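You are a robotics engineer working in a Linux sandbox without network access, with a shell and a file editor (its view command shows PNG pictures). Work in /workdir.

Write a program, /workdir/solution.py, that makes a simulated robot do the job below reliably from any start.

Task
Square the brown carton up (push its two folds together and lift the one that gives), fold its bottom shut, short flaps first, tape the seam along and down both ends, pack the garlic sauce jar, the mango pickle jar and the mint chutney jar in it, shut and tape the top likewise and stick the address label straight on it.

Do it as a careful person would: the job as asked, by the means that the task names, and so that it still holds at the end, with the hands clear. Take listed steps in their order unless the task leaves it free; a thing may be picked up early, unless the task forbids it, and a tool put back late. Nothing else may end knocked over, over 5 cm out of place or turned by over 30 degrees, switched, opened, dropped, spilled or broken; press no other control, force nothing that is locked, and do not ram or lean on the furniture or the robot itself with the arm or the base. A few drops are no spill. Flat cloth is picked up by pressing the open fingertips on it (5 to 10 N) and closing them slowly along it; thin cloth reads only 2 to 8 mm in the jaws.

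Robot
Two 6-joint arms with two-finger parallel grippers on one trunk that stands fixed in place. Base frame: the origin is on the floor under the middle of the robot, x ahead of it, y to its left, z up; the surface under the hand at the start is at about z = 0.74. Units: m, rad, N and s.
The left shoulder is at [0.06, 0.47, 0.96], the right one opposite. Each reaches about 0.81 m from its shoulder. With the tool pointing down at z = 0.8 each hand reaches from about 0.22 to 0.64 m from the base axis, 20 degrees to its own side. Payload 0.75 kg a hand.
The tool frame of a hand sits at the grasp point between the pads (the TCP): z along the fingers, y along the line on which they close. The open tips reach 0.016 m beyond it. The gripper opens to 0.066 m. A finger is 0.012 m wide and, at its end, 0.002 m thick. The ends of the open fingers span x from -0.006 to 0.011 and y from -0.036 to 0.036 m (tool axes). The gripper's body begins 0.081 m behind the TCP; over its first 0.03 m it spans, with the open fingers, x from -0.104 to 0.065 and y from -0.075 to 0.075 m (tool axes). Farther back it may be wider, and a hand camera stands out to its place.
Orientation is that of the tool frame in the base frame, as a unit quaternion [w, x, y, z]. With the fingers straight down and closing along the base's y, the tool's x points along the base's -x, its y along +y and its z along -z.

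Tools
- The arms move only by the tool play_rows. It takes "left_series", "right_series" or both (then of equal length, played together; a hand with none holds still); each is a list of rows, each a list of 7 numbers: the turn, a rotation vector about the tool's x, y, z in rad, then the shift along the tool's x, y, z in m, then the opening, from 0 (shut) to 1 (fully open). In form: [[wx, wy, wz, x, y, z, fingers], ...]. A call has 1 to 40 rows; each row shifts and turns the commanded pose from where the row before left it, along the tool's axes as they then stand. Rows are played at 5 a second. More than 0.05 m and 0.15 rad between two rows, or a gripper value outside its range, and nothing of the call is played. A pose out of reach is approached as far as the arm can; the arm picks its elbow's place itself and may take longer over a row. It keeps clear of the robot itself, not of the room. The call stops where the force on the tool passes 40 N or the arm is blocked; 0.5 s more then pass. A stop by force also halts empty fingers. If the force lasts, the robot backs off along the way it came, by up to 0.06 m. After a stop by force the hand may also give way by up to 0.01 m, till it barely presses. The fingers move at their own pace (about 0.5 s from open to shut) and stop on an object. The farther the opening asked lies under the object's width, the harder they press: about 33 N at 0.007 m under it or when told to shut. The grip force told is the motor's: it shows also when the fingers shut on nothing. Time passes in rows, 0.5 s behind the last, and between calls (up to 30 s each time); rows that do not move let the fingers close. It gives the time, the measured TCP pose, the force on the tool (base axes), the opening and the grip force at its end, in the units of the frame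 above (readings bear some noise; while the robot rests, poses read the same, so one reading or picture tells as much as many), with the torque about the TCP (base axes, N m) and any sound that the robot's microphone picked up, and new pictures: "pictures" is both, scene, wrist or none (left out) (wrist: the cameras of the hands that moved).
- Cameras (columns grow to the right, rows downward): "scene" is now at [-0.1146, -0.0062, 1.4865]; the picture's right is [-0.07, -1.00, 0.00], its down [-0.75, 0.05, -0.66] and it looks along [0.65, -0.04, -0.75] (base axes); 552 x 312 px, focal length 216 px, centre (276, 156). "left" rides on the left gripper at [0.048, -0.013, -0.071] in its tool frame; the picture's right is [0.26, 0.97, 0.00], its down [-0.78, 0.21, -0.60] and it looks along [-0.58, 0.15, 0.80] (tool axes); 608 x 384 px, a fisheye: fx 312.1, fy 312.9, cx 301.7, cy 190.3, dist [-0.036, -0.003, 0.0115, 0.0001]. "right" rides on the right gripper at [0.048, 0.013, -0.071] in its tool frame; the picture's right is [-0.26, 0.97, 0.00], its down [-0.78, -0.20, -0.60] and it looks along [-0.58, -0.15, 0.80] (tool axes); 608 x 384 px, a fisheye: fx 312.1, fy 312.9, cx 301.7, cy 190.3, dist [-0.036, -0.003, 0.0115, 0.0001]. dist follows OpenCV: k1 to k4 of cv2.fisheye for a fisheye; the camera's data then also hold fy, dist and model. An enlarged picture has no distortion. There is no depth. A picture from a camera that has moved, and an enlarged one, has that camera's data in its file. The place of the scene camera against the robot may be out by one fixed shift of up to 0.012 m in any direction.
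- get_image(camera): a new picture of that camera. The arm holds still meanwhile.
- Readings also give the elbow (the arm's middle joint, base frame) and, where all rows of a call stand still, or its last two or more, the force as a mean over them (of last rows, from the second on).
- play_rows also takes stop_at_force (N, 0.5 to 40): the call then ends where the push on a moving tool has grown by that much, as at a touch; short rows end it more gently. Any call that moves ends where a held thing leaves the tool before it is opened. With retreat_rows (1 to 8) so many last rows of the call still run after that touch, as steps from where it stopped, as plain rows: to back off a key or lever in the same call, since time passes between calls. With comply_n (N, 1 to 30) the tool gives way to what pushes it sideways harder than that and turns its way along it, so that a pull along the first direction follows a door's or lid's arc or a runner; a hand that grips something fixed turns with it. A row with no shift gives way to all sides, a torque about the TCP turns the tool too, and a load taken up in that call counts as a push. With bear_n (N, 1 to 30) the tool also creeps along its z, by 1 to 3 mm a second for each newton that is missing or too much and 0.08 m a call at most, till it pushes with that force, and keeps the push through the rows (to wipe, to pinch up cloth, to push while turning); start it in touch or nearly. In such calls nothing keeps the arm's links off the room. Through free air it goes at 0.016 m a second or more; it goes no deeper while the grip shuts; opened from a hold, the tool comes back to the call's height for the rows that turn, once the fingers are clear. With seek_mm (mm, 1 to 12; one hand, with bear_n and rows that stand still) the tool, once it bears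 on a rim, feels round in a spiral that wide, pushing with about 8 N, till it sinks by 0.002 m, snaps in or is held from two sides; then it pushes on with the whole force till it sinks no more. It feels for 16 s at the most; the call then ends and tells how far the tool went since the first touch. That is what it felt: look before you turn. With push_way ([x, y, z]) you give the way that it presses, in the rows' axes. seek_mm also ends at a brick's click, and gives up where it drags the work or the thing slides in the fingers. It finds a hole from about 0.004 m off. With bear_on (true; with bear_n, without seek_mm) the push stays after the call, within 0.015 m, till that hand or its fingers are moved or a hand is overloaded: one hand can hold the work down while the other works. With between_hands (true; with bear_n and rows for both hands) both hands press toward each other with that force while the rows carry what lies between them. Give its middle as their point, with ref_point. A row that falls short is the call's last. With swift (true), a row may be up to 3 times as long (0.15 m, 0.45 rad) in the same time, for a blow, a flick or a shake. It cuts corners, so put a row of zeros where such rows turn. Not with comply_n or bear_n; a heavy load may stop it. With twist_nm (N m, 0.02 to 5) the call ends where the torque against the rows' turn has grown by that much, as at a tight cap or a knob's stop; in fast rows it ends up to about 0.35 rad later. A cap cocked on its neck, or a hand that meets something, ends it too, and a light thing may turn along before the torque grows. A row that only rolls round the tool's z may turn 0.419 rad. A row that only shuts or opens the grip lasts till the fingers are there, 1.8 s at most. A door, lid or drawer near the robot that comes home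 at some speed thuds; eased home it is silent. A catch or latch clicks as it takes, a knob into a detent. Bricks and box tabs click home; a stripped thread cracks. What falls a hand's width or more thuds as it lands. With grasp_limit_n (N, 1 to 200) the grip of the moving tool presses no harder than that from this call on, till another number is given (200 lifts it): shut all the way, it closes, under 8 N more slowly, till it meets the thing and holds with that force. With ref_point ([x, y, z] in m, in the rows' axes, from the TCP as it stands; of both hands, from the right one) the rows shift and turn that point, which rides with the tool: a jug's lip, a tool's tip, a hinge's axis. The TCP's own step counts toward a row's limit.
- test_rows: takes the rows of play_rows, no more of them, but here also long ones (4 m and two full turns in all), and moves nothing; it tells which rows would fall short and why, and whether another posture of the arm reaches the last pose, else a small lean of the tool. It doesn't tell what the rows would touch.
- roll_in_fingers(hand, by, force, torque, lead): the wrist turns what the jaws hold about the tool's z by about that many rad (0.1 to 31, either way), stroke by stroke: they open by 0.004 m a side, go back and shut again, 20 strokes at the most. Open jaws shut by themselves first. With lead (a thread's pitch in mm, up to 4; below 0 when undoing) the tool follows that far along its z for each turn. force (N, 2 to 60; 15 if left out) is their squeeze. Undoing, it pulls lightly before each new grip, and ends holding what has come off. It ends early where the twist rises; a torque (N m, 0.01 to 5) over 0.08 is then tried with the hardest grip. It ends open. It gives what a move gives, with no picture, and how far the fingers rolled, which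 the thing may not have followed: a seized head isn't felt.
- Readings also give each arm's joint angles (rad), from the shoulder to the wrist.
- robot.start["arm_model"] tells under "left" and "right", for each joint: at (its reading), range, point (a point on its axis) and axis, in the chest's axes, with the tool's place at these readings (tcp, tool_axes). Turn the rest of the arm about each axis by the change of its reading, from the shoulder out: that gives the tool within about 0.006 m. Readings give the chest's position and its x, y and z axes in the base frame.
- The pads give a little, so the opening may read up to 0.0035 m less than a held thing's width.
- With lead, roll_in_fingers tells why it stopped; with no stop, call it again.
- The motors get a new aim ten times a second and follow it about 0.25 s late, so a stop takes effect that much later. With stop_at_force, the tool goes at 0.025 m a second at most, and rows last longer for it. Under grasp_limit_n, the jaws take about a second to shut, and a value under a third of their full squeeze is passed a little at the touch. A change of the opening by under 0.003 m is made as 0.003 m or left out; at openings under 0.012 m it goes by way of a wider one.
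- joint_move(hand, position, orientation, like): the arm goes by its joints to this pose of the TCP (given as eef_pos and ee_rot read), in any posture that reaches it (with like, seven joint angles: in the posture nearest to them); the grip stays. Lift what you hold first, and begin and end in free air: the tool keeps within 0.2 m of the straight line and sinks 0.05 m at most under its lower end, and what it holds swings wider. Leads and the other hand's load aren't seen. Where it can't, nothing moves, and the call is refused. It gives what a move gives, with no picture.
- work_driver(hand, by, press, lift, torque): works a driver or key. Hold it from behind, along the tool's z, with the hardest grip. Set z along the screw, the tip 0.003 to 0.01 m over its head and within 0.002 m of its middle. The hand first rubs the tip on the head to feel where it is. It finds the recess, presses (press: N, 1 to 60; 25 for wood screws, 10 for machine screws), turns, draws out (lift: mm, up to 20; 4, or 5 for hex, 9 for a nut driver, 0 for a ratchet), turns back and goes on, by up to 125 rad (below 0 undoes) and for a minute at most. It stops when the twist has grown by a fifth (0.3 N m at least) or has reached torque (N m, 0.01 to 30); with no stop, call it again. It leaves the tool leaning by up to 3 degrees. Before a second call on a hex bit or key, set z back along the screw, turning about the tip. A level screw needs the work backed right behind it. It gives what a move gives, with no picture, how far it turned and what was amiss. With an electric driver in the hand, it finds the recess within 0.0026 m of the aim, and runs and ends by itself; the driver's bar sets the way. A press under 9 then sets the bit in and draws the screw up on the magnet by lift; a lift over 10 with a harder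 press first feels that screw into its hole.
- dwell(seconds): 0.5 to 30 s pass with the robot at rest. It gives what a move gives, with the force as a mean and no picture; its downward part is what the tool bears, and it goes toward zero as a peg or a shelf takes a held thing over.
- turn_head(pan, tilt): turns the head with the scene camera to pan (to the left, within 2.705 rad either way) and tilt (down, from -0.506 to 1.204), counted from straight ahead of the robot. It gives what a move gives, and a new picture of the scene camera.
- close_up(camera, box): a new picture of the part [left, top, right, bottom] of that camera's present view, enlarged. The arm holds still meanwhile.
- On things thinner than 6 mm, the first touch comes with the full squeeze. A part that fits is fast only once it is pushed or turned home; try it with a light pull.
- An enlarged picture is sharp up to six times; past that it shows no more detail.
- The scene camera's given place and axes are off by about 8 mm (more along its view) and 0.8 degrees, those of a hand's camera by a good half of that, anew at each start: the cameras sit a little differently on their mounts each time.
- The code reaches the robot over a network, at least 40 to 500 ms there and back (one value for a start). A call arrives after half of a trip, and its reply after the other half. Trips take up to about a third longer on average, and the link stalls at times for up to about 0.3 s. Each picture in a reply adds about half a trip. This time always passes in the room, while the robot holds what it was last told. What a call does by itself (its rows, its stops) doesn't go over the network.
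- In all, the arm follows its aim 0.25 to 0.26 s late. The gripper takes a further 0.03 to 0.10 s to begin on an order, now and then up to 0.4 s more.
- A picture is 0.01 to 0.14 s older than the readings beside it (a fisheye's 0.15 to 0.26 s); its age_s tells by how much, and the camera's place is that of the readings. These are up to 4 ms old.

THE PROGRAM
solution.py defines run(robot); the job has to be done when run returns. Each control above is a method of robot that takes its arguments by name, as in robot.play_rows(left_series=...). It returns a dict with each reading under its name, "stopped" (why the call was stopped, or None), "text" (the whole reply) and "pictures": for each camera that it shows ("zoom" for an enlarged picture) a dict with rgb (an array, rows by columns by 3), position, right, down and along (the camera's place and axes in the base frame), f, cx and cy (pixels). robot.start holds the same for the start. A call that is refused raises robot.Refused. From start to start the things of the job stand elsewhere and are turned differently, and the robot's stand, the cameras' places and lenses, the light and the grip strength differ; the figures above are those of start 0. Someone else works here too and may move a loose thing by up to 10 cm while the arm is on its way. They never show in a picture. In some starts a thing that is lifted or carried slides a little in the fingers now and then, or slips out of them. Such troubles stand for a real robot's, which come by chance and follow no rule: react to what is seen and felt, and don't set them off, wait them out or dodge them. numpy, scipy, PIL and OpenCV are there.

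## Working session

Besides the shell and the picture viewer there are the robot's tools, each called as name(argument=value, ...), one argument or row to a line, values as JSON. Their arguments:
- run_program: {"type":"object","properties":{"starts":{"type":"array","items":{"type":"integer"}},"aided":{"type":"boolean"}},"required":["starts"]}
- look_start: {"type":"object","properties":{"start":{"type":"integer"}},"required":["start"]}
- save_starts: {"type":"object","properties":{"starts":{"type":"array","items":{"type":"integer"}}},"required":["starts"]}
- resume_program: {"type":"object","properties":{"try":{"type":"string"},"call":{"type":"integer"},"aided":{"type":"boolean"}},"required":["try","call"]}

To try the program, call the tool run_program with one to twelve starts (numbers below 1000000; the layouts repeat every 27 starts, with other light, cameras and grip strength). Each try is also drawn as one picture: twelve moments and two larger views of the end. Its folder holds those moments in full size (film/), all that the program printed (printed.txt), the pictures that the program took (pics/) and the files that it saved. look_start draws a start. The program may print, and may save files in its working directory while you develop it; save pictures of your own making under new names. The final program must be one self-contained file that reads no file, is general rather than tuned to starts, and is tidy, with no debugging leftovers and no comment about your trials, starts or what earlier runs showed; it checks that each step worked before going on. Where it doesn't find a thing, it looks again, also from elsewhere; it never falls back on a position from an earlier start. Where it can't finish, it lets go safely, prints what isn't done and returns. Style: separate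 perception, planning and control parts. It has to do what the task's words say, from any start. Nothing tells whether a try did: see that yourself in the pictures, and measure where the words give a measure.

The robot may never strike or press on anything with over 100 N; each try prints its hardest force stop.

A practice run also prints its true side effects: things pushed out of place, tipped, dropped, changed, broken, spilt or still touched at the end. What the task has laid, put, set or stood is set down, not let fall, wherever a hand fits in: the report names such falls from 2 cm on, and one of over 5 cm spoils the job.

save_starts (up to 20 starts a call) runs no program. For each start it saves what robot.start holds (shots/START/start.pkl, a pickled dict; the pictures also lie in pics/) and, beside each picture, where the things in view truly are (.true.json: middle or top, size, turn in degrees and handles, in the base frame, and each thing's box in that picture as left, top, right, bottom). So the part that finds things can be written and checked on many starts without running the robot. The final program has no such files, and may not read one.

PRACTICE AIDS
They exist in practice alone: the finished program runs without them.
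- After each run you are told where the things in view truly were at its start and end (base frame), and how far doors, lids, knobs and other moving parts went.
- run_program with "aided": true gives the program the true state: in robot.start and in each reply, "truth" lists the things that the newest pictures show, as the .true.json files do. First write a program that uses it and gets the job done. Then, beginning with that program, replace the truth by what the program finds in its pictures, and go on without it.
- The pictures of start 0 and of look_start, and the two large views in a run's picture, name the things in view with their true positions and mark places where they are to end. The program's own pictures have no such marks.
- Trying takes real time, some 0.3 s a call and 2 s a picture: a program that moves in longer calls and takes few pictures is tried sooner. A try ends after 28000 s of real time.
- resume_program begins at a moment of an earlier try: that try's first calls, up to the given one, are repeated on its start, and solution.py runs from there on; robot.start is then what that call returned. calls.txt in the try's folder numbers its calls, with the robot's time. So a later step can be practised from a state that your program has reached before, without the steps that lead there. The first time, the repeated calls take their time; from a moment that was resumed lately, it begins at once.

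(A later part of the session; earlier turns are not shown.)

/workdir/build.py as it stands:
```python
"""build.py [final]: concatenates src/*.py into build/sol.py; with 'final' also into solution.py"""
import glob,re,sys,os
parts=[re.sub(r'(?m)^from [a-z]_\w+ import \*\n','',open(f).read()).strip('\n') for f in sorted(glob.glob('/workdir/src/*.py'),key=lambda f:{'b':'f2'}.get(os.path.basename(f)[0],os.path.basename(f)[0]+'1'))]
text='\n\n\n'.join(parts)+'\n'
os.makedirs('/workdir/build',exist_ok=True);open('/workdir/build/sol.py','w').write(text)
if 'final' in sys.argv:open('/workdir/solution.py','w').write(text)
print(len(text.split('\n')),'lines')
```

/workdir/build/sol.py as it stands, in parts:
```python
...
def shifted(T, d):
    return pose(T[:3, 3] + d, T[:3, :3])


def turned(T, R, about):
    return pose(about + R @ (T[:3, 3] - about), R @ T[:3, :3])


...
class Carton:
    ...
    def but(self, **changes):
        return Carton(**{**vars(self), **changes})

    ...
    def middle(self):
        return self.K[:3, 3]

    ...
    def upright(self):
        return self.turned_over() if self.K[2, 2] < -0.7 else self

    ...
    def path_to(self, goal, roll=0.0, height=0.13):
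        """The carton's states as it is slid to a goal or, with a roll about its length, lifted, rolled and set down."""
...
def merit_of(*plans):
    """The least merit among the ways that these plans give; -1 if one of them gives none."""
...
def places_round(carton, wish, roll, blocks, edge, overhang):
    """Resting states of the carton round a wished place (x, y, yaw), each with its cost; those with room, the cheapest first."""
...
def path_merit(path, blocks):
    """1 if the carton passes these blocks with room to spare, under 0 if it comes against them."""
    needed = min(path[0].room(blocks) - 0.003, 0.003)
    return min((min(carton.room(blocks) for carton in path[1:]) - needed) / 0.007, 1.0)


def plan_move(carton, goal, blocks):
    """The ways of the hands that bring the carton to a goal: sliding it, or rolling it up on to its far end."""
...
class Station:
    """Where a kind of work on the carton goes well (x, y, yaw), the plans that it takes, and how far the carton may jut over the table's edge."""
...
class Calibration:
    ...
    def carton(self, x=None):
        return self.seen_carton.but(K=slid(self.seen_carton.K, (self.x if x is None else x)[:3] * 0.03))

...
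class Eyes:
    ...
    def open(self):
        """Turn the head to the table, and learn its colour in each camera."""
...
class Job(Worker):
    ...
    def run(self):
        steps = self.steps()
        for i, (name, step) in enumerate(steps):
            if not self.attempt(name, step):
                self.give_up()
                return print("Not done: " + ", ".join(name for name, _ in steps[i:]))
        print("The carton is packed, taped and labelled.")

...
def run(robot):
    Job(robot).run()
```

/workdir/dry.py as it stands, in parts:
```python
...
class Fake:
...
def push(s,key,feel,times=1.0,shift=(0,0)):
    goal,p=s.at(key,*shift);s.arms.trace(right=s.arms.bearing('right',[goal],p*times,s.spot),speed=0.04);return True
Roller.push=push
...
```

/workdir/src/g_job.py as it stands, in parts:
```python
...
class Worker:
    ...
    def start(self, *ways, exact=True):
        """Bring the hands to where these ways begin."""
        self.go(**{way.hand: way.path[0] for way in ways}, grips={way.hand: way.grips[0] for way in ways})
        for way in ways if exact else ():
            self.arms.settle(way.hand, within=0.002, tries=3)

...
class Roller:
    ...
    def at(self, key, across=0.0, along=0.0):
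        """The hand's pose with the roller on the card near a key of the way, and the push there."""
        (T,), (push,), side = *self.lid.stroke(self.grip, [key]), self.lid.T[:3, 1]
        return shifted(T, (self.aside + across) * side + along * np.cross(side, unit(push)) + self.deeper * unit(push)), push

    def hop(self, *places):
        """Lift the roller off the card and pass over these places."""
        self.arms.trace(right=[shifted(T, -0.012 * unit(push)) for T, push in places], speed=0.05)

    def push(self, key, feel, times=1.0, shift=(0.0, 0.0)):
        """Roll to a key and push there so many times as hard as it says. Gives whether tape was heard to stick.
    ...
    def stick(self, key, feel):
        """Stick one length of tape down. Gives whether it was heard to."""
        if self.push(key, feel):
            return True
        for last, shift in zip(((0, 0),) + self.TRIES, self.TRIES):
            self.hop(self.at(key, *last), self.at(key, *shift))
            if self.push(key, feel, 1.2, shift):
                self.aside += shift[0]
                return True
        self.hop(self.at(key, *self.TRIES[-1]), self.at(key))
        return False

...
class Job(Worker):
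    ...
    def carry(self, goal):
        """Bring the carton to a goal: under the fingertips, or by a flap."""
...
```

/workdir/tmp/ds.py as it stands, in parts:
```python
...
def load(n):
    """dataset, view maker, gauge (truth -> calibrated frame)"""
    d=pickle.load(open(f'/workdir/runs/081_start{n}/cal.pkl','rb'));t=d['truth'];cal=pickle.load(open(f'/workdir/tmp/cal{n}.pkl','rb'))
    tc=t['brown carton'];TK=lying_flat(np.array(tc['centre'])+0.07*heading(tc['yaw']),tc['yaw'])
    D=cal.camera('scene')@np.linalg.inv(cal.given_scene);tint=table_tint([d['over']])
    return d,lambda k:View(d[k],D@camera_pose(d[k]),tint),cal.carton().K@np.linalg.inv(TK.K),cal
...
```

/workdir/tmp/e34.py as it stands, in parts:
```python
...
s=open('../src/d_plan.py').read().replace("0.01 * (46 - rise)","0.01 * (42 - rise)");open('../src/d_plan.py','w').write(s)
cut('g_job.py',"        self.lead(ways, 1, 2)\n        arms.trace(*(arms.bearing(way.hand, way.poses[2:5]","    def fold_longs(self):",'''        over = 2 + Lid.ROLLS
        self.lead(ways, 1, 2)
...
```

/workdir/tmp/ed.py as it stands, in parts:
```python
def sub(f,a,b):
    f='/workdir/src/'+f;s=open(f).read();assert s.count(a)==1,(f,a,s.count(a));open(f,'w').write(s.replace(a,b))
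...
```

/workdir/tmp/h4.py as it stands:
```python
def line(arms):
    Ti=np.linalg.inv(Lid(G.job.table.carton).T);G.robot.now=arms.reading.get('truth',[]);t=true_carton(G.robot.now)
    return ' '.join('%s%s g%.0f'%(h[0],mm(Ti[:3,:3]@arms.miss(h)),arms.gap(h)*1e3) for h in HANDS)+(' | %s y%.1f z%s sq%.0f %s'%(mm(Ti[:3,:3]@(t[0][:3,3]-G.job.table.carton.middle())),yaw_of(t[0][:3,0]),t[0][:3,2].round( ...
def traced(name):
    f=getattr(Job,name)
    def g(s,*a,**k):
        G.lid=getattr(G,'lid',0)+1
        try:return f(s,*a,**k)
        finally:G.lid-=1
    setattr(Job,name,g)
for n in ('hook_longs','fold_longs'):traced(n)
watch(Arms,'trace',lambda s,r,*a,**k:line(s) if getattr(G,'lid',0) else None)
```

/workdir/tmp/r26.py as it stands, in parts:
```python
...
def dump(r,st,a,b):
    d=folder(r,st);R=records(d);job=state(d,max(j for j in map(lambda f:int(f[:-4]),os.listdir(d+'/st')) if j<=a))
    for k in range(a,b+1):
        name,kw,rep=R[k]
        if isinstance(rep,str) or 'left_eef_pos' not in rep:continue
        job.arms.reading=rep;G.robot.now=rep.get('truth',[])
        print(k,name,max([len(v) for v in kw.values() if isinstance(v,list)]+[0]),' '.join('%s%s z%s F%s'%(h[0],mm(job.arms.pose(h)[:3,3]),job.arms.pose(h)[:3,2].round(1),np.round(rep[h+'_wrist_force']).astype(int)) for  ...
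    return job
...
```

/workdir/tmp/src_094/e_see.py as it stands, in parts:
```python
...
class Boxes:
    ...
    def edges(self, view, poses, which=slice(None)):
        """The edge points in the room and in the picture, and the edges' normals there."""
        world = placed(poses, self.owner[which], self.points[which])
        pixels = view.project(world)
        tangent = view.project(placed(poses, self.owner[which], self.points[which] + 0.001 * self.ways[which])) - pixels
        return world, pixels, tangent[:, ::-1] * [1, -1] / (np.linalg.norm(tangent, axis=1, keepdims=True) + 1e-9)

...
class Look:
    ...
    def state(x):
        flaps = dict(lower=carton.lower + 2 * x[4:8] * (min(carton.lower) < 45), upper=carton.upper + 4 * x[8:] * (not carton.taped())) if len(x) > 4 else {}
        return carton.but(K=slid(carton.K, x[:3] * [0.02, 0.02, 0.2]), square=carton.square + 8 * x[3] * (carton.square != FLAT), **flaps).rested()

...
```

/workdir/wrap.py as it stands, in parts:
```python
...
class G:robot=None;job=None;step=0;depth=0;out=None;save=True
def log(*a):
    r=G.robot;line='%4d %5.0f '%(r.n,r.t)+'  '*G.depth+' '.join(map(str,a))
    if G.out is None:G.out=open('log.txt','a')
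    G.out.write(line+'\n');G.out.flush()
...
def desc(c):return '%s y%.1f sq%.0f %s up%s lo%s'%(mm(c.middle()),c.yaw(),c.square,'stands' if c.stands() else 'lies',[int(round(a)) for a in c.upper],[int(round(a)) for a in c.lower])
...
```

```bash
cd /workdir; sed -n 557,766p src/d_plan.py; sed -n 300,320p src/d_plan.py
```

```text
def plan_stroke(carton, grip, blocks):
    """The gun hand's way over the carton."""
    lid = Lid(carton)
    poses = lid.stroke(grip, lid.STROKE)[0]
    ways = find_ways("right", [(poses, 0, None)], 0.33, blocks, [lid.blocks(SHUT)] * len(poses), held_balls(grip, GUN_BALLS))
    return [best_way(ways, "lead the gun over the carton")]


def plan_taping(carton, grip, blocks):
    """The gun hand's way, and the other hand's ways for holding the flaps shut at first and the carton still at last."""
    lid, (stroke,) = Lid(carton), plan_stroke(carton, grip, blocks)
    flat, top = lid.blocks(SHUT), lid.STROKE.index(lid.TOP[0])
    first = [(p, cost + 0.01 * abs(note[2]), note) for p, cost, note in lid.holds([(-0.035, 0), (-0.06, 0)], (-15, 0, 15), 0.09)]
    last = lid.holds([(x, y) for x in (-0.04, 0.0, 0.03) for y in (0.02, 0.05)], (-110, -90, -70, -50), 0.04)
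    return (stroke, way_beside(find_ways("left", first, 1.0, blocks, [flat] * 2), np.vstack(stroke.balls[:top + lid.TACKS])),
            way_beside(find_ways("left", last, 1.0, blocks, [flat] * 2), np.vstack(stroke.balls[top + len(lid.TOP) - 1:])))


# The label's frame lies in its middle: x from its free end to the feeder, z out of its printed side.
LABEL = np.array([0.1, 0.062])
LABEL_PINCH = np.array([0.016 - LABEL[0] / 2, 0, 0])


def on_label(label, pitch, flip, offset=(0, 0, 0)):
    """The tool's pose with the fingertips above and under the label's free end, pointing along it and down by this pitch."""
    return label @ put([0, 0, TIP], LABEL_PINCH + offset, axes(lean(X, 90 - pitch), y=flip * Z))


def plan_peel(label, blocks):
    """The left hand's ways to the label's free end, and up and back with it."""
    choices = []
    for pitch, flip in itertools.product((20, 26, 32), (1, -1)):
        steps = [(pitch, -0.06, 0.04), (pitch, -0.03, 0.002), (pitch, 0, 0), (pitch + 5, 0.003, 0.02), (pitch + 10, 0.006, 0.05), (pitch + 10, 0.0, 0.11)]
        choices.append(([on_label(label, p, flip, (x, 0, z)) for p, x, z in steps], 0.02 * pitch, (pitch, flip)))
    return find_ways("left", choices, 0.45, blocks)


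def plan_label(carton, flip, blocks):
    """The left hand's way for laying the label on the lid and letting go, and the right hand's for pressing it on."""
    lid, best = Lid(carton), []
    flat = lid.blocks(SHUT)
    steps = ((0.006, 0.09), (0.006, 0.05), (0.005, 0.035), (0.003, 0.022), (0.001, 0.011), (0.001, 0.014), (-0.03, 0.024), (-0.06, 0.07))
    for side in (0.033, -0.033):
        place = lid.T @ pose([0, side, CARD / 2], np.eye(3))
        lays = find_ways("left", [([on_label(place, 22, flip, (x, 0, z)) for x, z in steps], 0, place)], [0] * 5 + [0.2] * 3, blocks, [flat] * len(steps))
        choices = []
        for turn, slant, way in itertools.product((90, 120, 150, 180), (15, 30), (1, -1)):
            R = axes(lean(heading(turn), slant), x=way * heading(turn))
            spots = [(0.03, 0.05), (0.03, 0.0), (0.03, 0.012), (0.0, 0.012), (0.0, 0.0)]
            spots += [(x, h) for x, h in ((0.0, 0.012), (-0.033, 0.015), (-0.033, 0.0), (-0.033, 0.05))]
            choices.append(([lid.touch(np.array([x, side, CARD / 2 + h]), Z, R) for x, h in spots], 0.01 * slant, (turn, slant, way)))
        presses = find_ways("right", choices, 0.45, blocks, [flat] * 9)
        for lay, press in itertools.product(lays[:2], presses[:12]):
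            gap = ball_gap(np.vstack(lay.balls[4:]), np.vstack(press.balls[:5]))
            best.append((min(lay.merit, press.merit, gap / 0.02), lay, press))
    merit, lay, press = max(best, key=lambda b: b[0], default=(-1, None, None))
    if merit < -0.3:
        raise Trouble("the hands find no way to put the label on")
    return lay, press


# ======================================================================
# Planning: where to put the carton
# ======================================================================

def merit_of(*plans):
    """The least merit among the ways that these plans give; -1 if one of them gives none."""
    least = 1.0
    for plan in plans:
        try:
            least = min(least, min((way.merit for way in plan()), default=-1.0))
        except Trouble:
            least = -1.0
        if least < 0:
            break
    return least


def places_round(carton, wish, roll, blocks, edge, overhang):
    """Resting states of the carton round a wished place (x, y, yaw), each with its cost; those with room, the cheapest first."""
    found, shape = [], carton.placed((0, 0), 0, roll)
    for turn in (0, -7, 7, -14, 14, -22, 22):
        state = shape.but(K=turned(shape.K, rot(Z, wish[2] + turn), np.zeros(3)))
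        block = state.block()
        skin = apply(block.T, SKIN * block.half)
        skin = skin[skin[:, 2] < TABLE + 0.02]
        for dx, dy in itertools.product(np.arange(-0.045, 0.091, 0.015), np.arange(-0.135, 0.076, 0.015)):
            middle = np.array([wish[0] + dx, wish[1] + dy, 0])
            if skin[:, 0].min() + middle[0] > edge - overhang:
                room = min(b.distance(skin + middle).min() for b in blocks)
                if room > 0.01:
                    found.append((2 * np.hypot(dx, dy) + 0.005 * abs(turn) + 5 * max(0.025 - room, 0), state.but(K=shifted(state.K, middle))))
    return sorted(found, key=lambda place: place[0])


def best_place(places, merit, enough, most=40):
    """The first of these places that has enough merit, else the best of those tried; and its merit. Places next to poor ones are passed over."""
    tried, best = [], (-1.0, 0.0, None)
    for cost, carton in places:
        if any(value < enough - 0.15 and apart(carton.K, other.K)[0] < 0.02 and apart(carton.K, other.K)[1] < 0.15 for value, _, other in tried):
            continue
        tried.append((merit(carton), cost, carton))
        best = max(tried, key=lambda t: min(t[0], enough) - 0.2 * t[1] - (t[0] <= 0))
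        if tried[-1][0] >= enough or len(tried) >= (most if best[0] > 0.5 * enough else 3 * most):
            break
    return best[2], best[0]


def path_merit(path, blocks):
    """1 if the carton passes these blocks with room to spare, under 0 if it comes against them."""
    needed = min(path[0].room(blocks) - 0.003, 0.003)
    return min((min(carton.room(blocks) for carton in path[1:]) - needed) / 0.007, 1.0)


def plan_move(carton, goal, blocks):
    """The ways of the hands that bring the carton to a goal: sliding it, or rolling it up on to its far end."""
    path = carton.path_to(goal, 0 if carton.stands() or carton.flat() else -90)
    merit = path_merit(path, blocks)
    if merit <= 0:
        raise Trouble("something is in the carton's way")
    if carton.slides():
        ways = plan_sliding(path, blocks)
    else:
        flaps, asides = ((8 + NEAR, 8 + FAR), (0.0, 0.04, 0.08)) if carton.stands() else ((4 + NEAR,), (0.0,))
        ways = [best_way(plan_pinch(path, flaps, asides, blocks), "move the carton")]
    for way in ways:
        way.merit = min(way.merit, merit)
    return ways


class Station:
    """Where a kind of work on the carton goes well (x, y, yaw), the plans that it takes, and how far the carton may jut over the table's edge."""

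    def __init__(self, wish, plans, enough, overhang, upright=True):
        self.wish, self.plans, self.enough, self.overhang, self.upright = wish, plans, enough, overhang, upright

    def merit(self, carton, blocks, edge=0.0):
        """How well the work can be done on the carton where it is."""
        if carton.stands() != self.upright or carton.corners()[..., 0].min() < edge - self.overhang - 0.012:
            return -1.0
        carton = carton.but(square=90.0) if self.upright else carton
        return merit_of(*(functools.partial(plan, carton, blocks) for plan in self.plans))

    def place(self, carton, blocks, edge):
        """The state to bring the carton to, and its merit."""
        roll = 0 if carton.stands() else -90 if carton.flat() else 180

        def merit(goal):
            work = self.merit(goal.upright(), blocks)
            return work if work <= 0 else min(work, 2 * merit_of(lambda: plan_move(carton, goal, blocks)))

        return best_place(places_round(carton, self.wish, roll, blocks, edge, self.overhang), merit, self.enough)


def plan_raising(carton, blocks):
    """A way for standing the carton up after it has been squared where it lies."""
    tube = carton.but(square=86.0, K=shifted(carton.K, 0.015 * carton.K[:3, 0])).rested()
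    return plan_pinch(tube.path_to(tube.placed(FOLDING.wish, FOLDING.wish[2], 180), -90), (4 + NEAR,), (0.0,), blocks[:1])[:1]


def plan_laying(carton, blocks):
    """Ways for laying the carton on its side, wherever there will be room for it."""
    return plan_roll(carton.path_to(carton.placed(LYING, LYING[2], -90), -90), blocks[:1])


LYING = (0.43, -0.14, -60)
SQUARING = Station((0.455, -0.11, -77), (plan_squaring, plan_raising), 0.3, 0.0, upright=False)
FOLDING = Station((0.375, -0.06, -92), (plan_shorts, plan_hooks, plan_longs), 0.24, -0.005)
TAPING = Station((0.397, -0.133, -43.5), [lambda carton, blocks, plan=plan, droop=droop: plan(carton, drooped(GUN_GRIP, droop), blocks)
                                       for plan, droop in ((plan_stroke, 14), (plan_stroke, 0), (plan_taping, 7))], 0.45, 0.055)
TURNING = Station((0.41, -0.125, -47), (plan_laying,), 0.33, 0.055)
PACKING = Station((0.41, -0.18, -75), (plan_packing,), 0.5, 0.01)


def plan_turning(carton, blocks, edge):
    """The state to lay the carton on its side in, so that it can then be stood on its other end."""
    def merit(goal):
        path, upright = carton.path_to(goal, -90), goal.placed(PACKING.wish, PACKING.wish[2], 180)
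        room = path_merit(path, blocks)
        return room if room <= 0 else min(room, merit_of(lambda: plan_roll(path, blocks), lambda: plan_move(goal, upright, blocks[:1])))

    goal, value = best_place(places_round(carton, LYING, -90, blocks, edge, 0.02), merit, 0.25, 10)
    if value <= 0:
        raise Trouble("there is no room to turn the carton over")
    return goal


def plan_views(hand, mount, target, blocks, other, rng, count=8):
    """Postures, as unlike each other as can be, in which a hand's camera looks at a target; in an order that is quick to pass."""
    found = []
    for _ in range(5000):
        look = rot(Z, rng.uniform(0, 360)) @ lean(X, rng.uniform(0, 55))
        along = unit(look + rng.normal(size=3) * 0.1)
        camera = pose(target - look * rng.uniform(0.24, 0.36), rot(along, rng.uniform(0, 360)) @ axes(along, x=X + 0.01 * Y))
        for q in postures(hand, camera @ np.linalg.inv(mount)):
            if ease(hand, q) > 0.15:
                balls = arm_balls(hand, q, 1.0)
                if min(room_gap(balls, blocks), own_gap(hand, balls), ball_gap(balls, other)) > 0.06:
                    found.append(q)
        if len(found) >= 150:
            break
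    if len(found) < count:
        raise Trouble(f"the {hand} hand finds no room to look at the carton")
    found, picked = np.array(found), [0]
    while len(picked) < count:
        picked.append(np.linalg.norm((found[:, None] - found[picked]) * [3, 3, 2, 1, 1.5, 0.6], axis=2).min(axis=1).argmax())
    views, left = [postures(hand, HOME[hand])[0]], list(found[picked])
    while left:
        views.append(left.pop(int(np.argmin([np.abs(q - views[-1]).sum() for q in left]))))
    return views[1:]
        if all(ways and ways[0].merit > 0.6 for ways in pairs[-1]):
            break
    return best_pair(pairs)


def plan_sliding(path, blocks):
    """Ways for sliding the flat or the shut carton along under the shut fingertips of both hands."""
    ways, flat = [], path[0].flat()
    for hand, along in zip(HANDS, (-0.14, 0.05) if flat else (-0.08, 0.08)):
        choices = []
        for aside, slant, flip in itertools.product((0.0, -0.085, 0.085) if flat else (0.0,), (8, 16), (1, -1)):
            spots = [apply(c.K, [along, 0, aside if flat else HALF[2] - CARD / 2]) + 0.004 * Z for c in path]
            away = level(spots[-1] - SHOULDER[hand])
            poses = [put([0, 0, TIP], spot, axes(lean(away, slant), x=flip * away)) for spot in spots]
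            choices.append(([shifted(poses[0], 0.06 * Z)] + poses + [shifted(poses[-1], 0.06 * Z)], 0.01 * (slant - 8) + abs(aside), (aside, slant, flip)))
        ways.append(find_ways(hand, choices, 0.0, blocks))
    return best_pair([ways])


def on_end_wall(carton, side, spot, R, gap):
    normal = side * carton.K[:3, 0]
```

```bash
cd /workdir/tmp; cat > e1.py <<'E'
from ed import *
sub('g_job.py','''        for last, shift in zip(((0, 0),) + self.TRIES, self.TRIES):
            self.hop(self.at(key, *last), self.at(key, *shift))
            if self.push(key, feel, 1.2, shift):
                self.aside += shift[0]
                return True
        self.hop(self.at(key, *self.TRIES[-1]), self.at(key))
''','''        tries = [shift for shift in self.TRIES if feel or shift[1] <= 0.005]
        for last, shift in zip([(0, 0)] + tries, tries):
            self.hop(self.at(key, *last), self.at(key, *shift))
            if self.push(key, feel, 1.2, shift):
                self.aside += shift[0]
                return True
        self.hop(self.at(key, *tries[-1]), self.at(key))
''')
E
python3 e1.py; cd ..; sed -i "s/speed=0.04);return True/speed=0.04);s.depths.append(0.0);return True/" dry.py; python3 build.py; (time python3 dry.py 2 21) > tmp/o1.txt 2>&1 & (time python3 dry.py 8 12) > tmp/o2.txt 2>&1; wait; cat tmp/o1.txt tmp/o2.txt; for n in 2 21 8 12; do grep -c "LIMIT\|JUMP" tmp/dry$n/log.txt; grep "place\|bring" tmp/dry$n/log.txt | cut -c1-150; done
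```

```text
2787 lines
layout 2
13:41:37 [330] The carton is packed, taped and labelled.
steps 0:5 1:73 2:166 3:347 4:390 5:560 6:655 7:812 8:864 cpu 31 13:42:09
layout 21
13:42:09 [319] The carton is packed, taped and labelled.
steps 0:5 1:72 2:166 3:316 4:358 5:529 6:616 7:773 8:824 cpu 51 13:42:29

real	0m51.995s
user	0m50.963s
sys	0m0.357s
layout 8
13:41:37 [317] The carton is packed, taped and labelled.
steps 0:6 1:71 2:164 3:313 4:356 5:528 6:615 7:765 8:818 cpu 23 13:42:00
layout 12
13:42:00 [306] The carton is packed, taped and labelled.
steps 0:5 1:74 2:167 3:317 4:360 5:499 6:589 7:745 8:796 cpu 45 13:42:22

real	0m45.460s
user	0m44.950s
sys	0m0.271s
0
   3     5 > bring SQUARING
   3     5   place [(470 -155 746) y-91.0 sq2 lies up[0, 0, 0, 0] lo[0, 0, 0, 0] 0.3102] 
  36    73 > bring FOLDING
  36    73   place [(420 -60 861) y-92.0 sq83 lies up[0, 0, 0, 0] lo[0, 0, 0, 0] 0.4891] 
  47   110 > bring FOLDING
  66   166 > bring TAPING
  66   166   place [(427 -133 861) y-43.5 sq97 stands up[45, 88, 45, 88] lo[0, 0, 0, 0] 0.01013] [4s]
  78   196   place [(427 -133 861) y-43.5 sq97 stands up[45, 88, 45, 88] lo[0, 0, 0, 0] 0.01013] [5s]
 135   347 > bring TURNING
 138   369 > bring PACKING
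 138   369   place [(440 -180 792) y-75.0 sq97 lies up[90, 90, 90, 90] lo[0, 0, 0, 0] 1] 
 146   390 > bring PACKING
 171   451 > bring PACKING
 196   507 > bring PACKING
 221   560 > bring FOLDING
 221   560   place [(420 -60 792) y-92.0 sq83 stands up[0, 0, 0, 0] lo[90, 90, 90, 90] 0.4891] 
 232   600 > bring FOLDING
 251   655 > bring TAPING
 251   655   place [(427 -118 792) y-43.5 sq83 stands up[45, 88, 45, 88] lo[90, 90, 90, 90] 0.5402] 
0
   3     5 > bring SQUARING
   3     5   place [(455 -140 746) y-77.0 sq2 lies up[0, 0, 0, 0] lo[0, 0, 0, 0] 0.3526] 
  36    72 > bring FOLDING
  36    72   place [(375 -60 861) y-92.0 sq83 lies up[0, 0, 0, 0] lo[0, 0, 0, 0] 0.4891] 
  47   111 > bring FOLDING
  66   166 > bring TAPING
  66   166   place [(397 -133 861) y-43.5 sq97 stands up[45, 88, 45, 88] lo[0, 0, 0, 0] 0.5402] 
 123   316 > bring TURNING
 126   336 > bring PACKING
 126   336   place [(410 -180 792) y-75.0 sq97 lies up[90, 90, 90, 90] lo[0, 0, 0, 0] 1] 
 134   358 > bring PACKING
 160   421 > bring PACKING
 185   474 > bring PACKING
 210   529 > bring FOLDING
 210   529   place [(375 -60 792) y-92.0 sq83 stands up[0, 0, 0, 0] lo[90, 90, 90, 90] 0.4891] 
 221   561 > bring FOLDING
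 240   616 > bring TAPING
 240   616   place [(397 -133 792) y-43.5 sq83 stands up[45, 88, 45, 88] lo[90, 90, 90, 90] 0.5402] 
0
   3     6 > bring SQUARING
   3     6   place [(485 -65 746) y-77.0 sq2 lies up[0, 0, 0, 0] lo[0, 0, 0, 0] 0.3366] 
  36    71 > bring FOLDING
  36    71   place [(375 -60 861) y-92.0 sq83 lies up[0, 0, 0, 0] lo[0, 0, 0, 0] 0.4891] 
  47   109 > bring FOLDING
  66   164 > bring TAPING
  66   164   place [(397 -133 861) y-43.5 sq97 stands up[45, 88, 45, 88] lo[0, 0, 0, 0] 0.5402] 
 123   313 > bring TURNING
 126   334 > bring PACKING
 126   334   place [(395 -150 792) y-75.0 sq97 lies up[90, 90, 90, 90] lo[0, 0, 0, 0] 0.6204] 
 134   356 > bring PACKING
 159   414 > bring PACKING
 184   470 > bring PACKING
 209   528 > bring FOLDING
 209   528   place [(375 -60 792) y-92.0 sq83 stands up[0, 0, 0, 0] lo[90, 90, 90, 90] 0.4891] 
 220   559 > bring FOLDING
 239   615 > bring TAPING
 239   615   place [(397 -133 792) y-43.5 sq83 stands up[45, 88, 45, 88] lo[90, 90, 90, 90] 0.5402] 
0
   3     5 > bring SQUARING
   3     5   place [(470 -140 746) y-77.0 sq2 lies up[0, 0, 0, 0] lo[0, 0, 0, 0] 0.3146] 
  36    74 > bring FOLDING
  36    74   place [(375 -105 861) y-92.0 sq83 lies up[0, 0, 0, 0] lo[0, 0, 0, 0] 0.4707] 
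  47   112 > bring FOLDING
  66   167 > bring TAPING
  66   167   place [(397 -133 861) y-43.5 sq97 stands up[45, 88, 45, 88] lo[0, 0, 0, 0] 0.5402] 
 123   317 > bring TURNING
 126   337 > bring PACKING
 126   337   place [(410 -180 792) y-75.0 sq97 lies up[90, 90, 90, 90] lo[0, 0, 0, 0] 0.6204] 
 134   360 > bring PACKING
 147   395 > bring PACKING
 172   445 > bring PACKING
 197   499 > bring FOLDING
 197   499   place [(360 -105 792) y-92.0 sq83 stands up[0, 0, 0, 0] lo[90, 90, 90, 90] 0.4891] 
 208   530 > bring FOLDING
 227   589 > bring TAPING
 227   589   place [(397 -133 792) y-43.5 sq83 stands up[45, 88, 45, 88] lo[90, 90, 90, 90] 0.5402] 
```

```bash
cd /workdir; cat > tmp/q1.py <<'E'
import sys;sys.path.insert(0,'/workdir')
import dry
from dry import *
import sol
n=int(sys.argv[1])
_p=Station.place
def place(s,carton,blocks,edge):
    r=_p(s,carton,blocks,edge)
    if s is sol.TAPING:
        print('edge',edge,desc(carton))
        for cost,goal in places_round(carton,s.wish,0,blocks,edge,s.overhang)[:40]:
            c=goal.upright().but(square=90.)
            ms=[merit_of(functools.partial(p,c,blocks)) for p in s.plans]
            print('%.2f'%cost,desc(goal)[:26],np.round(ms,2),'move %.2f'%merit_of(lambda:plan_move(carton,goal,blocks)),'path %.2f'%path_merit(carton.path_to(goal,0),blocks))
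        raise Stop
    return r
Station.place=place
os.chdir(f'/workdir/tmp/dry{n}');G.out=open('log2.txt','w');G.n=n;G.step=0;G.order=-1;G.depth=0;run(Fake(n),{'until':99})
E
python3 tmp/q1.py 2; grep "place\|bring" runs/094_start272/log.txt | cut -c1-140 | head -20
```

```text
13:42:42 edge 0.33308632020114814 (420 -60 861) y-92.0 sq97 stands up[45, 88, 45, 88] lo[0, 0, 0, 0]
0.06 (427 -133 861) y-43.5 sq97 [0.01 1.   0.46] move 0.74 path 1.00
0.07 (412 -133 861) y-50.5 sq97 [-1.    1.    0.04] move 0.74 path 1.00
0.07 (427 -118 861) y-43.5 sq97 [-1.    1.    0.54] move 0.74 path 1.00
0.07 (427 -148 861) y-43.5 sq97 [0.03 1.   0.15] move 0.74 path 1.00
0.08 (412 -118 861) y-50.5 sq97 [-1.    0.98  0.19] move 0.74 path 1.00
0.08 (412 -148 861) y-50.5 sq97 [ 0.32  1.   -0.37] move 0.74 path 1.00
0.08 (427 -103 861) y-43.5 sq97 [-1.    1.    0.54] move 0.74 path 1.00
0.08 (427 -163 861) y-43.5 sq97 [ 0.02  1.   -0.23] move 0.74 path 1.00
0.09 (442 -133 861) y-43.5 sq97 [-1.    1.    0.12] move 0.61 path 1.00
0.09 (442 -118 861) y-43.5 sq97 [-1.   1.   0.4] move 0.53 path 1.00
0.09 (442 -148 861) y-43.5 sq97 [-1.    1.   -0.25] move 0.70 path 1.00
0.10 (427 -133 861) y-50.5 sq97 [-1.    1.   -0.41] move 0.74 path 1.00
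0.10 (427 -133 861) y-36.5 sq97 [-1.    0.43 -1.  ] move 0.53 path 1.00
0.10 (412 -133 861) y-57.5 sq97 [-1.    0.22 -1.  ] move 0.74 path 1.00
0.10 (412 -103 861) y-50.5 sq97 [-1.    0.58 -1.  ] move 0.74 path 1.00
0.10 (427 -118 861) y-50.5 sq97 [-1.    0.97 -0.01] move 0.74 path 1.00
0.10 (427 -118 861) y-36.5 sq97 [-1.   0.4 -1. ] move 0.53 path 1.00
0.10 (427 -148 861) y-50.5 sq97 [ 0.28  1.   -1.  ] move 0.74 path 1.00
0.10 (427 -148 861) y-36.5 sq97 [-1.    0.44 -1.  ] move 0.53 path 1.00
0.10 (412 -163 861) y-50.5 sq97 [ 0.77  1.   -1.  ] move 0.74 path 1.00
0.11 (442 -103 861) y-43.5 sq97 [-1.    1.    0.37] move 0.56 path 1.00
0.11 (427 -88 861) y-43.5 sq97  [-1.    1.    0.59] move 0.70 path 1.00
0.11 (442 -163 861) y-43.5 sq97 [-1.  1. -1.] move 0.74 path 1.00
0.11 (427 -178 861) y-43.5 sq97 [-1.  1. -1.] move 0.74 path 1.00
0.11 (397 -133 861) y-65.5 sq97 [-1. -1. -1.] move 0.74 path 1.00
0.11 (412 -118 861) y-57.5 sq97 [-1. -1. -1.] move 0.74 path 1.00
0.11 (412 -148 861) y-57.5 sq97 [-1.    0.71 -1.  ] move 0.74 path 1.00
0.12 (427 -103 861) y-50.5 sq97 [-1.    0.56 -1.  ] move 0.74 path 1.00
0.12 (427 -103 861) y-36.5 sq97 [-1.    0.35 -1.  ] move 0.53 path 1.00
0.12 (427 -163 861) y-50.5 sq97 [ 0.74  1.   -1.  ] move 0.74 path 1.00
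0.12 (427 -163 861) y-36.5 sq97 [-1.    0.45 -1.  ] move 0.53 path 1.00
0.12 (457 -133 861) y-43.5 sq97 [-1.    0.73 -1.  ] move 0.53 path 1.00
0.12 (457 -118 861) y-43.5 sq97 [-1.    0.72 -1.  ] move 0.53 path 1.00
0.12 (457 -148 861) y-43.5 sq97 [-1.    0.73 -1.  ] move 0.53 path 1.00
0.12 (442 -133 861) y-50.5 sq97 [-1.  1. -1.] move 0.74 path 1.00
0.12 (442 -133 861) y-36.5 sq97 [-1. -1. -1.] move 0.53 path 1.00
0.13 (442 -88 861) y-43.5 sq97  [-1.    1.    0.32] move 0.63 path 1.00
0.13 (442 -178 861) y-43.5 sq97 [-1.  1. -1.] move 0.74 path 1.00
0.13 (412 -88 861) y-50.5 sq97  [-1.    0.04 -1.  ] move 0.74 path 1.00
0.13 (442 -118 861) y-50.5 sq97 [-1.    0.94 -1.  ] move 0.74 path 1.00
steps 0:5 1:73 2:166 cpu 29 13:43:10
  79   147 > bring SQUARING
  79   147   place [(470 -155 746) y-91.0 sq2 lies up[0, 0, 0, 0] lo[0, 0, 0, 0] 0.3102] [4s]
 114   210 > bring SQUARING
 114   210   place [(470 -155 746) y-91.0 sq2 lies up[0, 0, 0, 0] lo[0, 0, 0, 0] 0.3102] [4s]
 160   289 > bring FOLDING
 160   289   place [(390 -75 861) y-92.0 sq84 lies up[0, 0, 0, 0] lo[0, 0, 0, 0] 0.4891] 
 179   338 > bring FOLDING
 208   405 > bring TAPING
 208   405   place [(385 -135 861) y-43.0 sq91 stands up[46, 86, 43, 84] lo[0, 0, 0, 0] 0.6252] 
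 310   610 > bring TAPING
 404   795 > bring TAPING
 507  1012 > bring PACKING
 507  1012   place [(410 -180 792) y-75.0 sq91 lies up[90, 90, 90, 90] lo[0, 0, 0, 0] 1] 
 518  1035 > bring PACKING
 570  1124 > bring PACKING
 617  1200 > bring PACKING
 659  1268 > bring FOLDING
 659  1268   place [(390 -60 792) y-92.0 sq91 stands up[2, 2, 0, 0] lo[90, 90, 90, 90] 0.4891] 
 681  1312 > bring FOLDING
 711  1380 > bring TAPING
```

```bash
cd /workdir; cat > tmp/q2.py <<'E'
import sys;sys.path.insert(0,'/workdir')
from rp import *
import io,glob
E=pickle.load(open('/workdir/tmp/edges.pkl','rb'));print({k:np.round(v,3) for k,v in (E.items() if isinstance(E,dict) else enumerate(E))})
rows=[]
for d in sorted(glob.glob('/workdir/runs/08[69]_*')+glob.glob('/workdir/runs/09[34]_*')):
    sts=sorted(int(f[:-4]) for f in os.listdir(d+'/st'))
    try:
        job=state(d,sts[2],io.StringIO());n=int(d.split('start')[1]);rows.append((n%27,n,round(job.table.edge,3)))
    except Exception as e:print(d,e)
print(sorted(rows))
E
python3 tmp/q2.py; grep -n "edge" src/e_see.py src/f_table.py | head -20
```

```text
{0: array([ 0.26 , -0.001]), 1: array([0.271, 0.012]), 2: array([0.333, 0.01 ]), 3: array([ 0.214, -0.016]), 4: array([0.212, 0.005]), 5: array([ 0.197, -0.007]), 6: array([ 0.225, -0.016]), 7: array([0.21, 0.  ]), 8: array([0.23 , 0.002]), 9: array([ 0.224, -0.009]), 10: array([ 0.213, -0.01 ]), 11: array([0.225, 0.002]), 12: array([ 0.224, -0.011]), 13: array([0.283, 0.009]), 14: array([0.28 , 0.002]), 15: array([ 0.196, -0.009]), 16: array([ 0.22 , -0.012]), 17: array([ 0.262, -0.008]), 18: array([ 0.282, -0.008]), 19: array([ 0.218, -0.009]), 20: array([ 0.259, -0.014]), 21: array([ 0.233, -0.008]), 22: array([0.221, 0.001]), 23: array([ 0.214, -0.008]), 24: array([ 0.236, -0.006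]), 25: array([ 0.284, -0.009]), 26: array([ 0.222, -0.005])}
/workdir/runs/089_start245 list index out of range
[(0, 216, 0.266), (0, 297, 0.262), (1, 217, 0.26), (1, 271, 0.258), (2, 218, 0.302), (2, 272, 0.3), (2, 272, 0.3), (3, 219, 0.22), (3, 300, 0.22), (4, 220, 0.216), (4, 301, 0.214), (5, 221, 0.216), (5, 248, 0.216), (6, 249, 0.214), (6, 276, 0.22), (7, 223, 0.208), (7, 304, 0.21), (8, 251, 0.216), (8, 278, 0.216), (8, 278, 0.216), (9, 225, 0.222), (9, 306, 0.22), (10, 253, 0.214), (11, 254, 0.22), (12, 228, 0.216), (12, 309, 0.216), (13, 256, 0.274), (14, 257, 0.268), (15, 258, 0.216), (15, 285, 0.216), (16, 259, 0.22), (16, 286, 0.218), (16, 286, 0.218), (17, 233, 0.266), (17, 314, 0.264), (18, 261, 0.274), (18, 288, 0.272), (19, 262, 0.218), (20, 290, 0.274), (20, 290, 0.274), (21, 291, 0.222), (22, 238, 0.216), (23, 293, 0.212), (24, 294, 0.218), (24, 294, 0.218), (25, 295, 0.268), (26, 242, 0.218)]
src/e_see.py:117:    """A shape made of boxes, each with a pose of its own, and points along their edges."""
src/e_see.py:131:    def edges(self, view, poses, which=slice(None)):
src/e_see.py:132:        """The edge points in the room and in the picture, and the edges' normals there."""
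src/e_see.py:140:        _, pixels, normal = self.edges(view, poses)
src/e_see.py:349:    """The foot of a jar that stands within this distance of a spot, or None. From close by a lid glares, so this goes by its edge."""
src/e_see.py:376:def find_edge(view):
src/f_table.py:59:        self.edge = self.carton = self.gun = self.label = self.board = self.leaflet = None
src/f_table.py:99:        self.edge = find_edge(view)
src/f_table.py:145:        grid = np.array([self.ground([x, y, 0]) for x in np.arange(self.edge + 0.045, 0.5, 0.02) for y in np.arange(-0.1, 0.13, 0.02)])
src/f_table.py:160:        """Find the label again. The hand's camera sees it edge on, and can only tell that it is still there."""
```

```bash
cd /workdir; python3 - <<'E'
import pickle,numpy as np
v={0:.266,1:.26,2:.302,3:.22,4:.216,5:.216,6:.22,7:.21,8:.216,9:.222,10:.214,11:.22,12:.216,13:.274,14:.268,15:.216,16:.22,17:.266,18:.274,19:.218,20:.274,21:.222,22:.216,23:.212,24:.218,25:.268,26:.218}
pickle.dump({k:np.array([x+0.003,0]) for k,x in v.items()},open('/workdir/tmp/edges.pkl','wb'))
E
(python3 dry.py 2 13 18) > tmp/o1.txt 2>&1 & (python3 dry.py 20 0 25) > tmp/o2.txt 2>&1; wait; cat tmp/o1.txt tmp/o2.txt; for n in 2 13 18 20 0 25; do echo $n $(grep -c "LIMIT\|JUMP" tmp/dry$n/log.txt) $(grep "place" tmp/dry$n/log.txt | sed 's/.*place \[\(([^)]*) y[^ ]*\).* \([-0-9.]*\)\].*/\1:\2/'); done
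cat > tmp/h5.py <<'E'
exec(open('/workdir/tmp/h4.py').read())
_bring=Job.bring
def bring(s,station):
    if station is TURNING and not getattr(G,'forced',0) and int(abs(G.robot.start['right_wrist_force'][0])*10+abs(G.robot.start['left_torque'][0])*100+abs(G.robot.start['left_torque'][1])*100+.5)%3==0:
        G.forced=1;c=s.table.carton;log('FORCED slide');s.carry(c.but(K=shifted(turned(c.K,rot(Z,-7),c.middle()),np.array([0.02,0.015,0]))))
    return _bring(s,station)
Job.bring=bring
E
python3 - <<'E'
import pickle,glob
for d in sorted(glob.glob('/workdir/runs/094_*')):
    s=pickle.load(open(d+'/replies.pkl','rb'))[3];print(d[-3:],s['right_wrist_force'],s['left_torque'],int(abs(s['right_wrist_force'][0])*10+abs(s['left_torque'][0])*100+abs(s['left_torque'][1])*100+.5)%3)
E
```

```text
layout 2
13:43:50 [317] The carton is packed, taped and labelled.
steps 0:5 1:73 2:166 3:315 4:360 5:532 6:619 7:773 8:824 cpu 21 13:44:11
layout 13
13:44:11 [320] The carton is packed, taped and labelled.
steps 0:6 1:73 2:166 3:317 4:360 5:537 6:625 7:781 8:832 cpu 38 13:44:28
layout 18
13:44:28 [319] The carton is packed, taped and labelled.
steps 0:5 1:113 2:205 3:355 4:397 5:548 6:646 7:798 8:849 cpu 68 13:44:58
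layout 20
13:43:50 [318] The carton is packed, taped and labelled.
steps 0:5 1:74 2:167 3:314 4:357 5:535 6:623 7:772 8:822 cpu 18 13:44:08
layout 0
13:44:08 [312] The carton is packed, taped and labelled.
steps 0:6 1:57 2:148 3:298 4:340 5:511 6:599 7:754 8:806 cpu 34 13:44:25
layout 25
13:44:25 [318] The carton is packed, taped and labelled.
steps 0:6 1:72 2:166 3:316 4:358 5:529 6:616 7:772 8:825 cpu 51 13:44:42
2 0 (470 -185 746) y-77.0:0.3146 (390 -60 861) y-92.0:0.4891 (397 -133 861) y-43.5:0.5402 (410 -180 792) y-75.0:1 (390 -60 792) y-92.0:0.4891 (397 -133 792) y-43.5:0.5402
13 0 (455 -110 746) y-77.0:0.4092 (375 -60 861) y-92.0:0.4891 (397 -133 861) y-43.5:0.5402 (410 -180 792) y-75.0:1 (375 -60 792) y-92.0:0.4891 (397 -133 792) y-43.5:0.5402
18 0 (500 -170 746) y-77.0:0.04397 (440 -215 746) y-77.0:0.2294 (375 -105 861) y-92.0:0.4707 (397 -133 861) y-43.5:0.5402 (410 -180 792) y-75.0:0.6204 (375 -105 792) y-92.0:0.4891 (397 -133 792) y-43.5:0.5402
20 0 (440 -125 746) y-77.0:0.3102 (375 -60 861) y-92.0:0.4891 (397 -133 861) y-43.5:0.5402 (410 -180 792) y-75.0:1 (375 -60 792) y-92.0:0.4891 (397 -133 792) y-43.5:0.5402
0 0 (375 -60 861) y-92.0:0.4891 (397 -133 861) y-43.5:0.5402 (410 -180 792) y-75.0:1 (375 -60 792) y-92.0:0.4891 (397 -133 792) y-43.5:0.5402
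25 0 (455 -110 746) y-77.0:0.3706 (375 -60 861) y-92.0:0.4891 (397 -133 861) y-43.5:0.5402 (410 -180 792) y-75.0:1 (375 -60 792) y-92.0:0.4891 (397 -133 792) y-43.5:0.5402
272 [-0.2, 1.1, -0.6] [-0.02, -0.03, -0.01] 1
278 [1.8, 3.2, 2.0] [-0.01, -0.01, 0.0] 2
286 [0.1, -0.3, 0.4] [-0.01, 0.01, 0.0] 0
290 [0.4, 0.0, 0.3] [-0.09, -0.02, 0.0] 0
294 [-0.2, 0.5, 0.0] [-0.02, 0.03, 0.0] 1
297 [-0.2, -0.4, -0.3] [-0.03, -0.04, -0.01] 0
300 [-0.9, -0.4, -0.7] [0.0, -0.05, -0.02] 2
301 [-1.1, -0.2, -0.5] [0.01, 0.0, 0.03] 0
304 [0.8, 1.1, 0.5] [0.06, 0.04, -0.02] 0
306 [0.0, 0.5, 0.0] [0.01, -0.02, 0.01] 0
309 [0.5, -0.6, 0.5] [-0.03, 0.01, -0.01] 0
314 [-1.3, -0.8, 0.6] [-0.05, -0.03, 0.03] 0
```

```bash
cd /workdir; sed -i 's/%3==0/%3==2/' tmp/h5.py; echo '{"hook":"/workdir/tmp/h5.py","troubles":6,"limit":2200}' > cfg.json; cp -r src tmp/src_095
```

```text
(no output)
```

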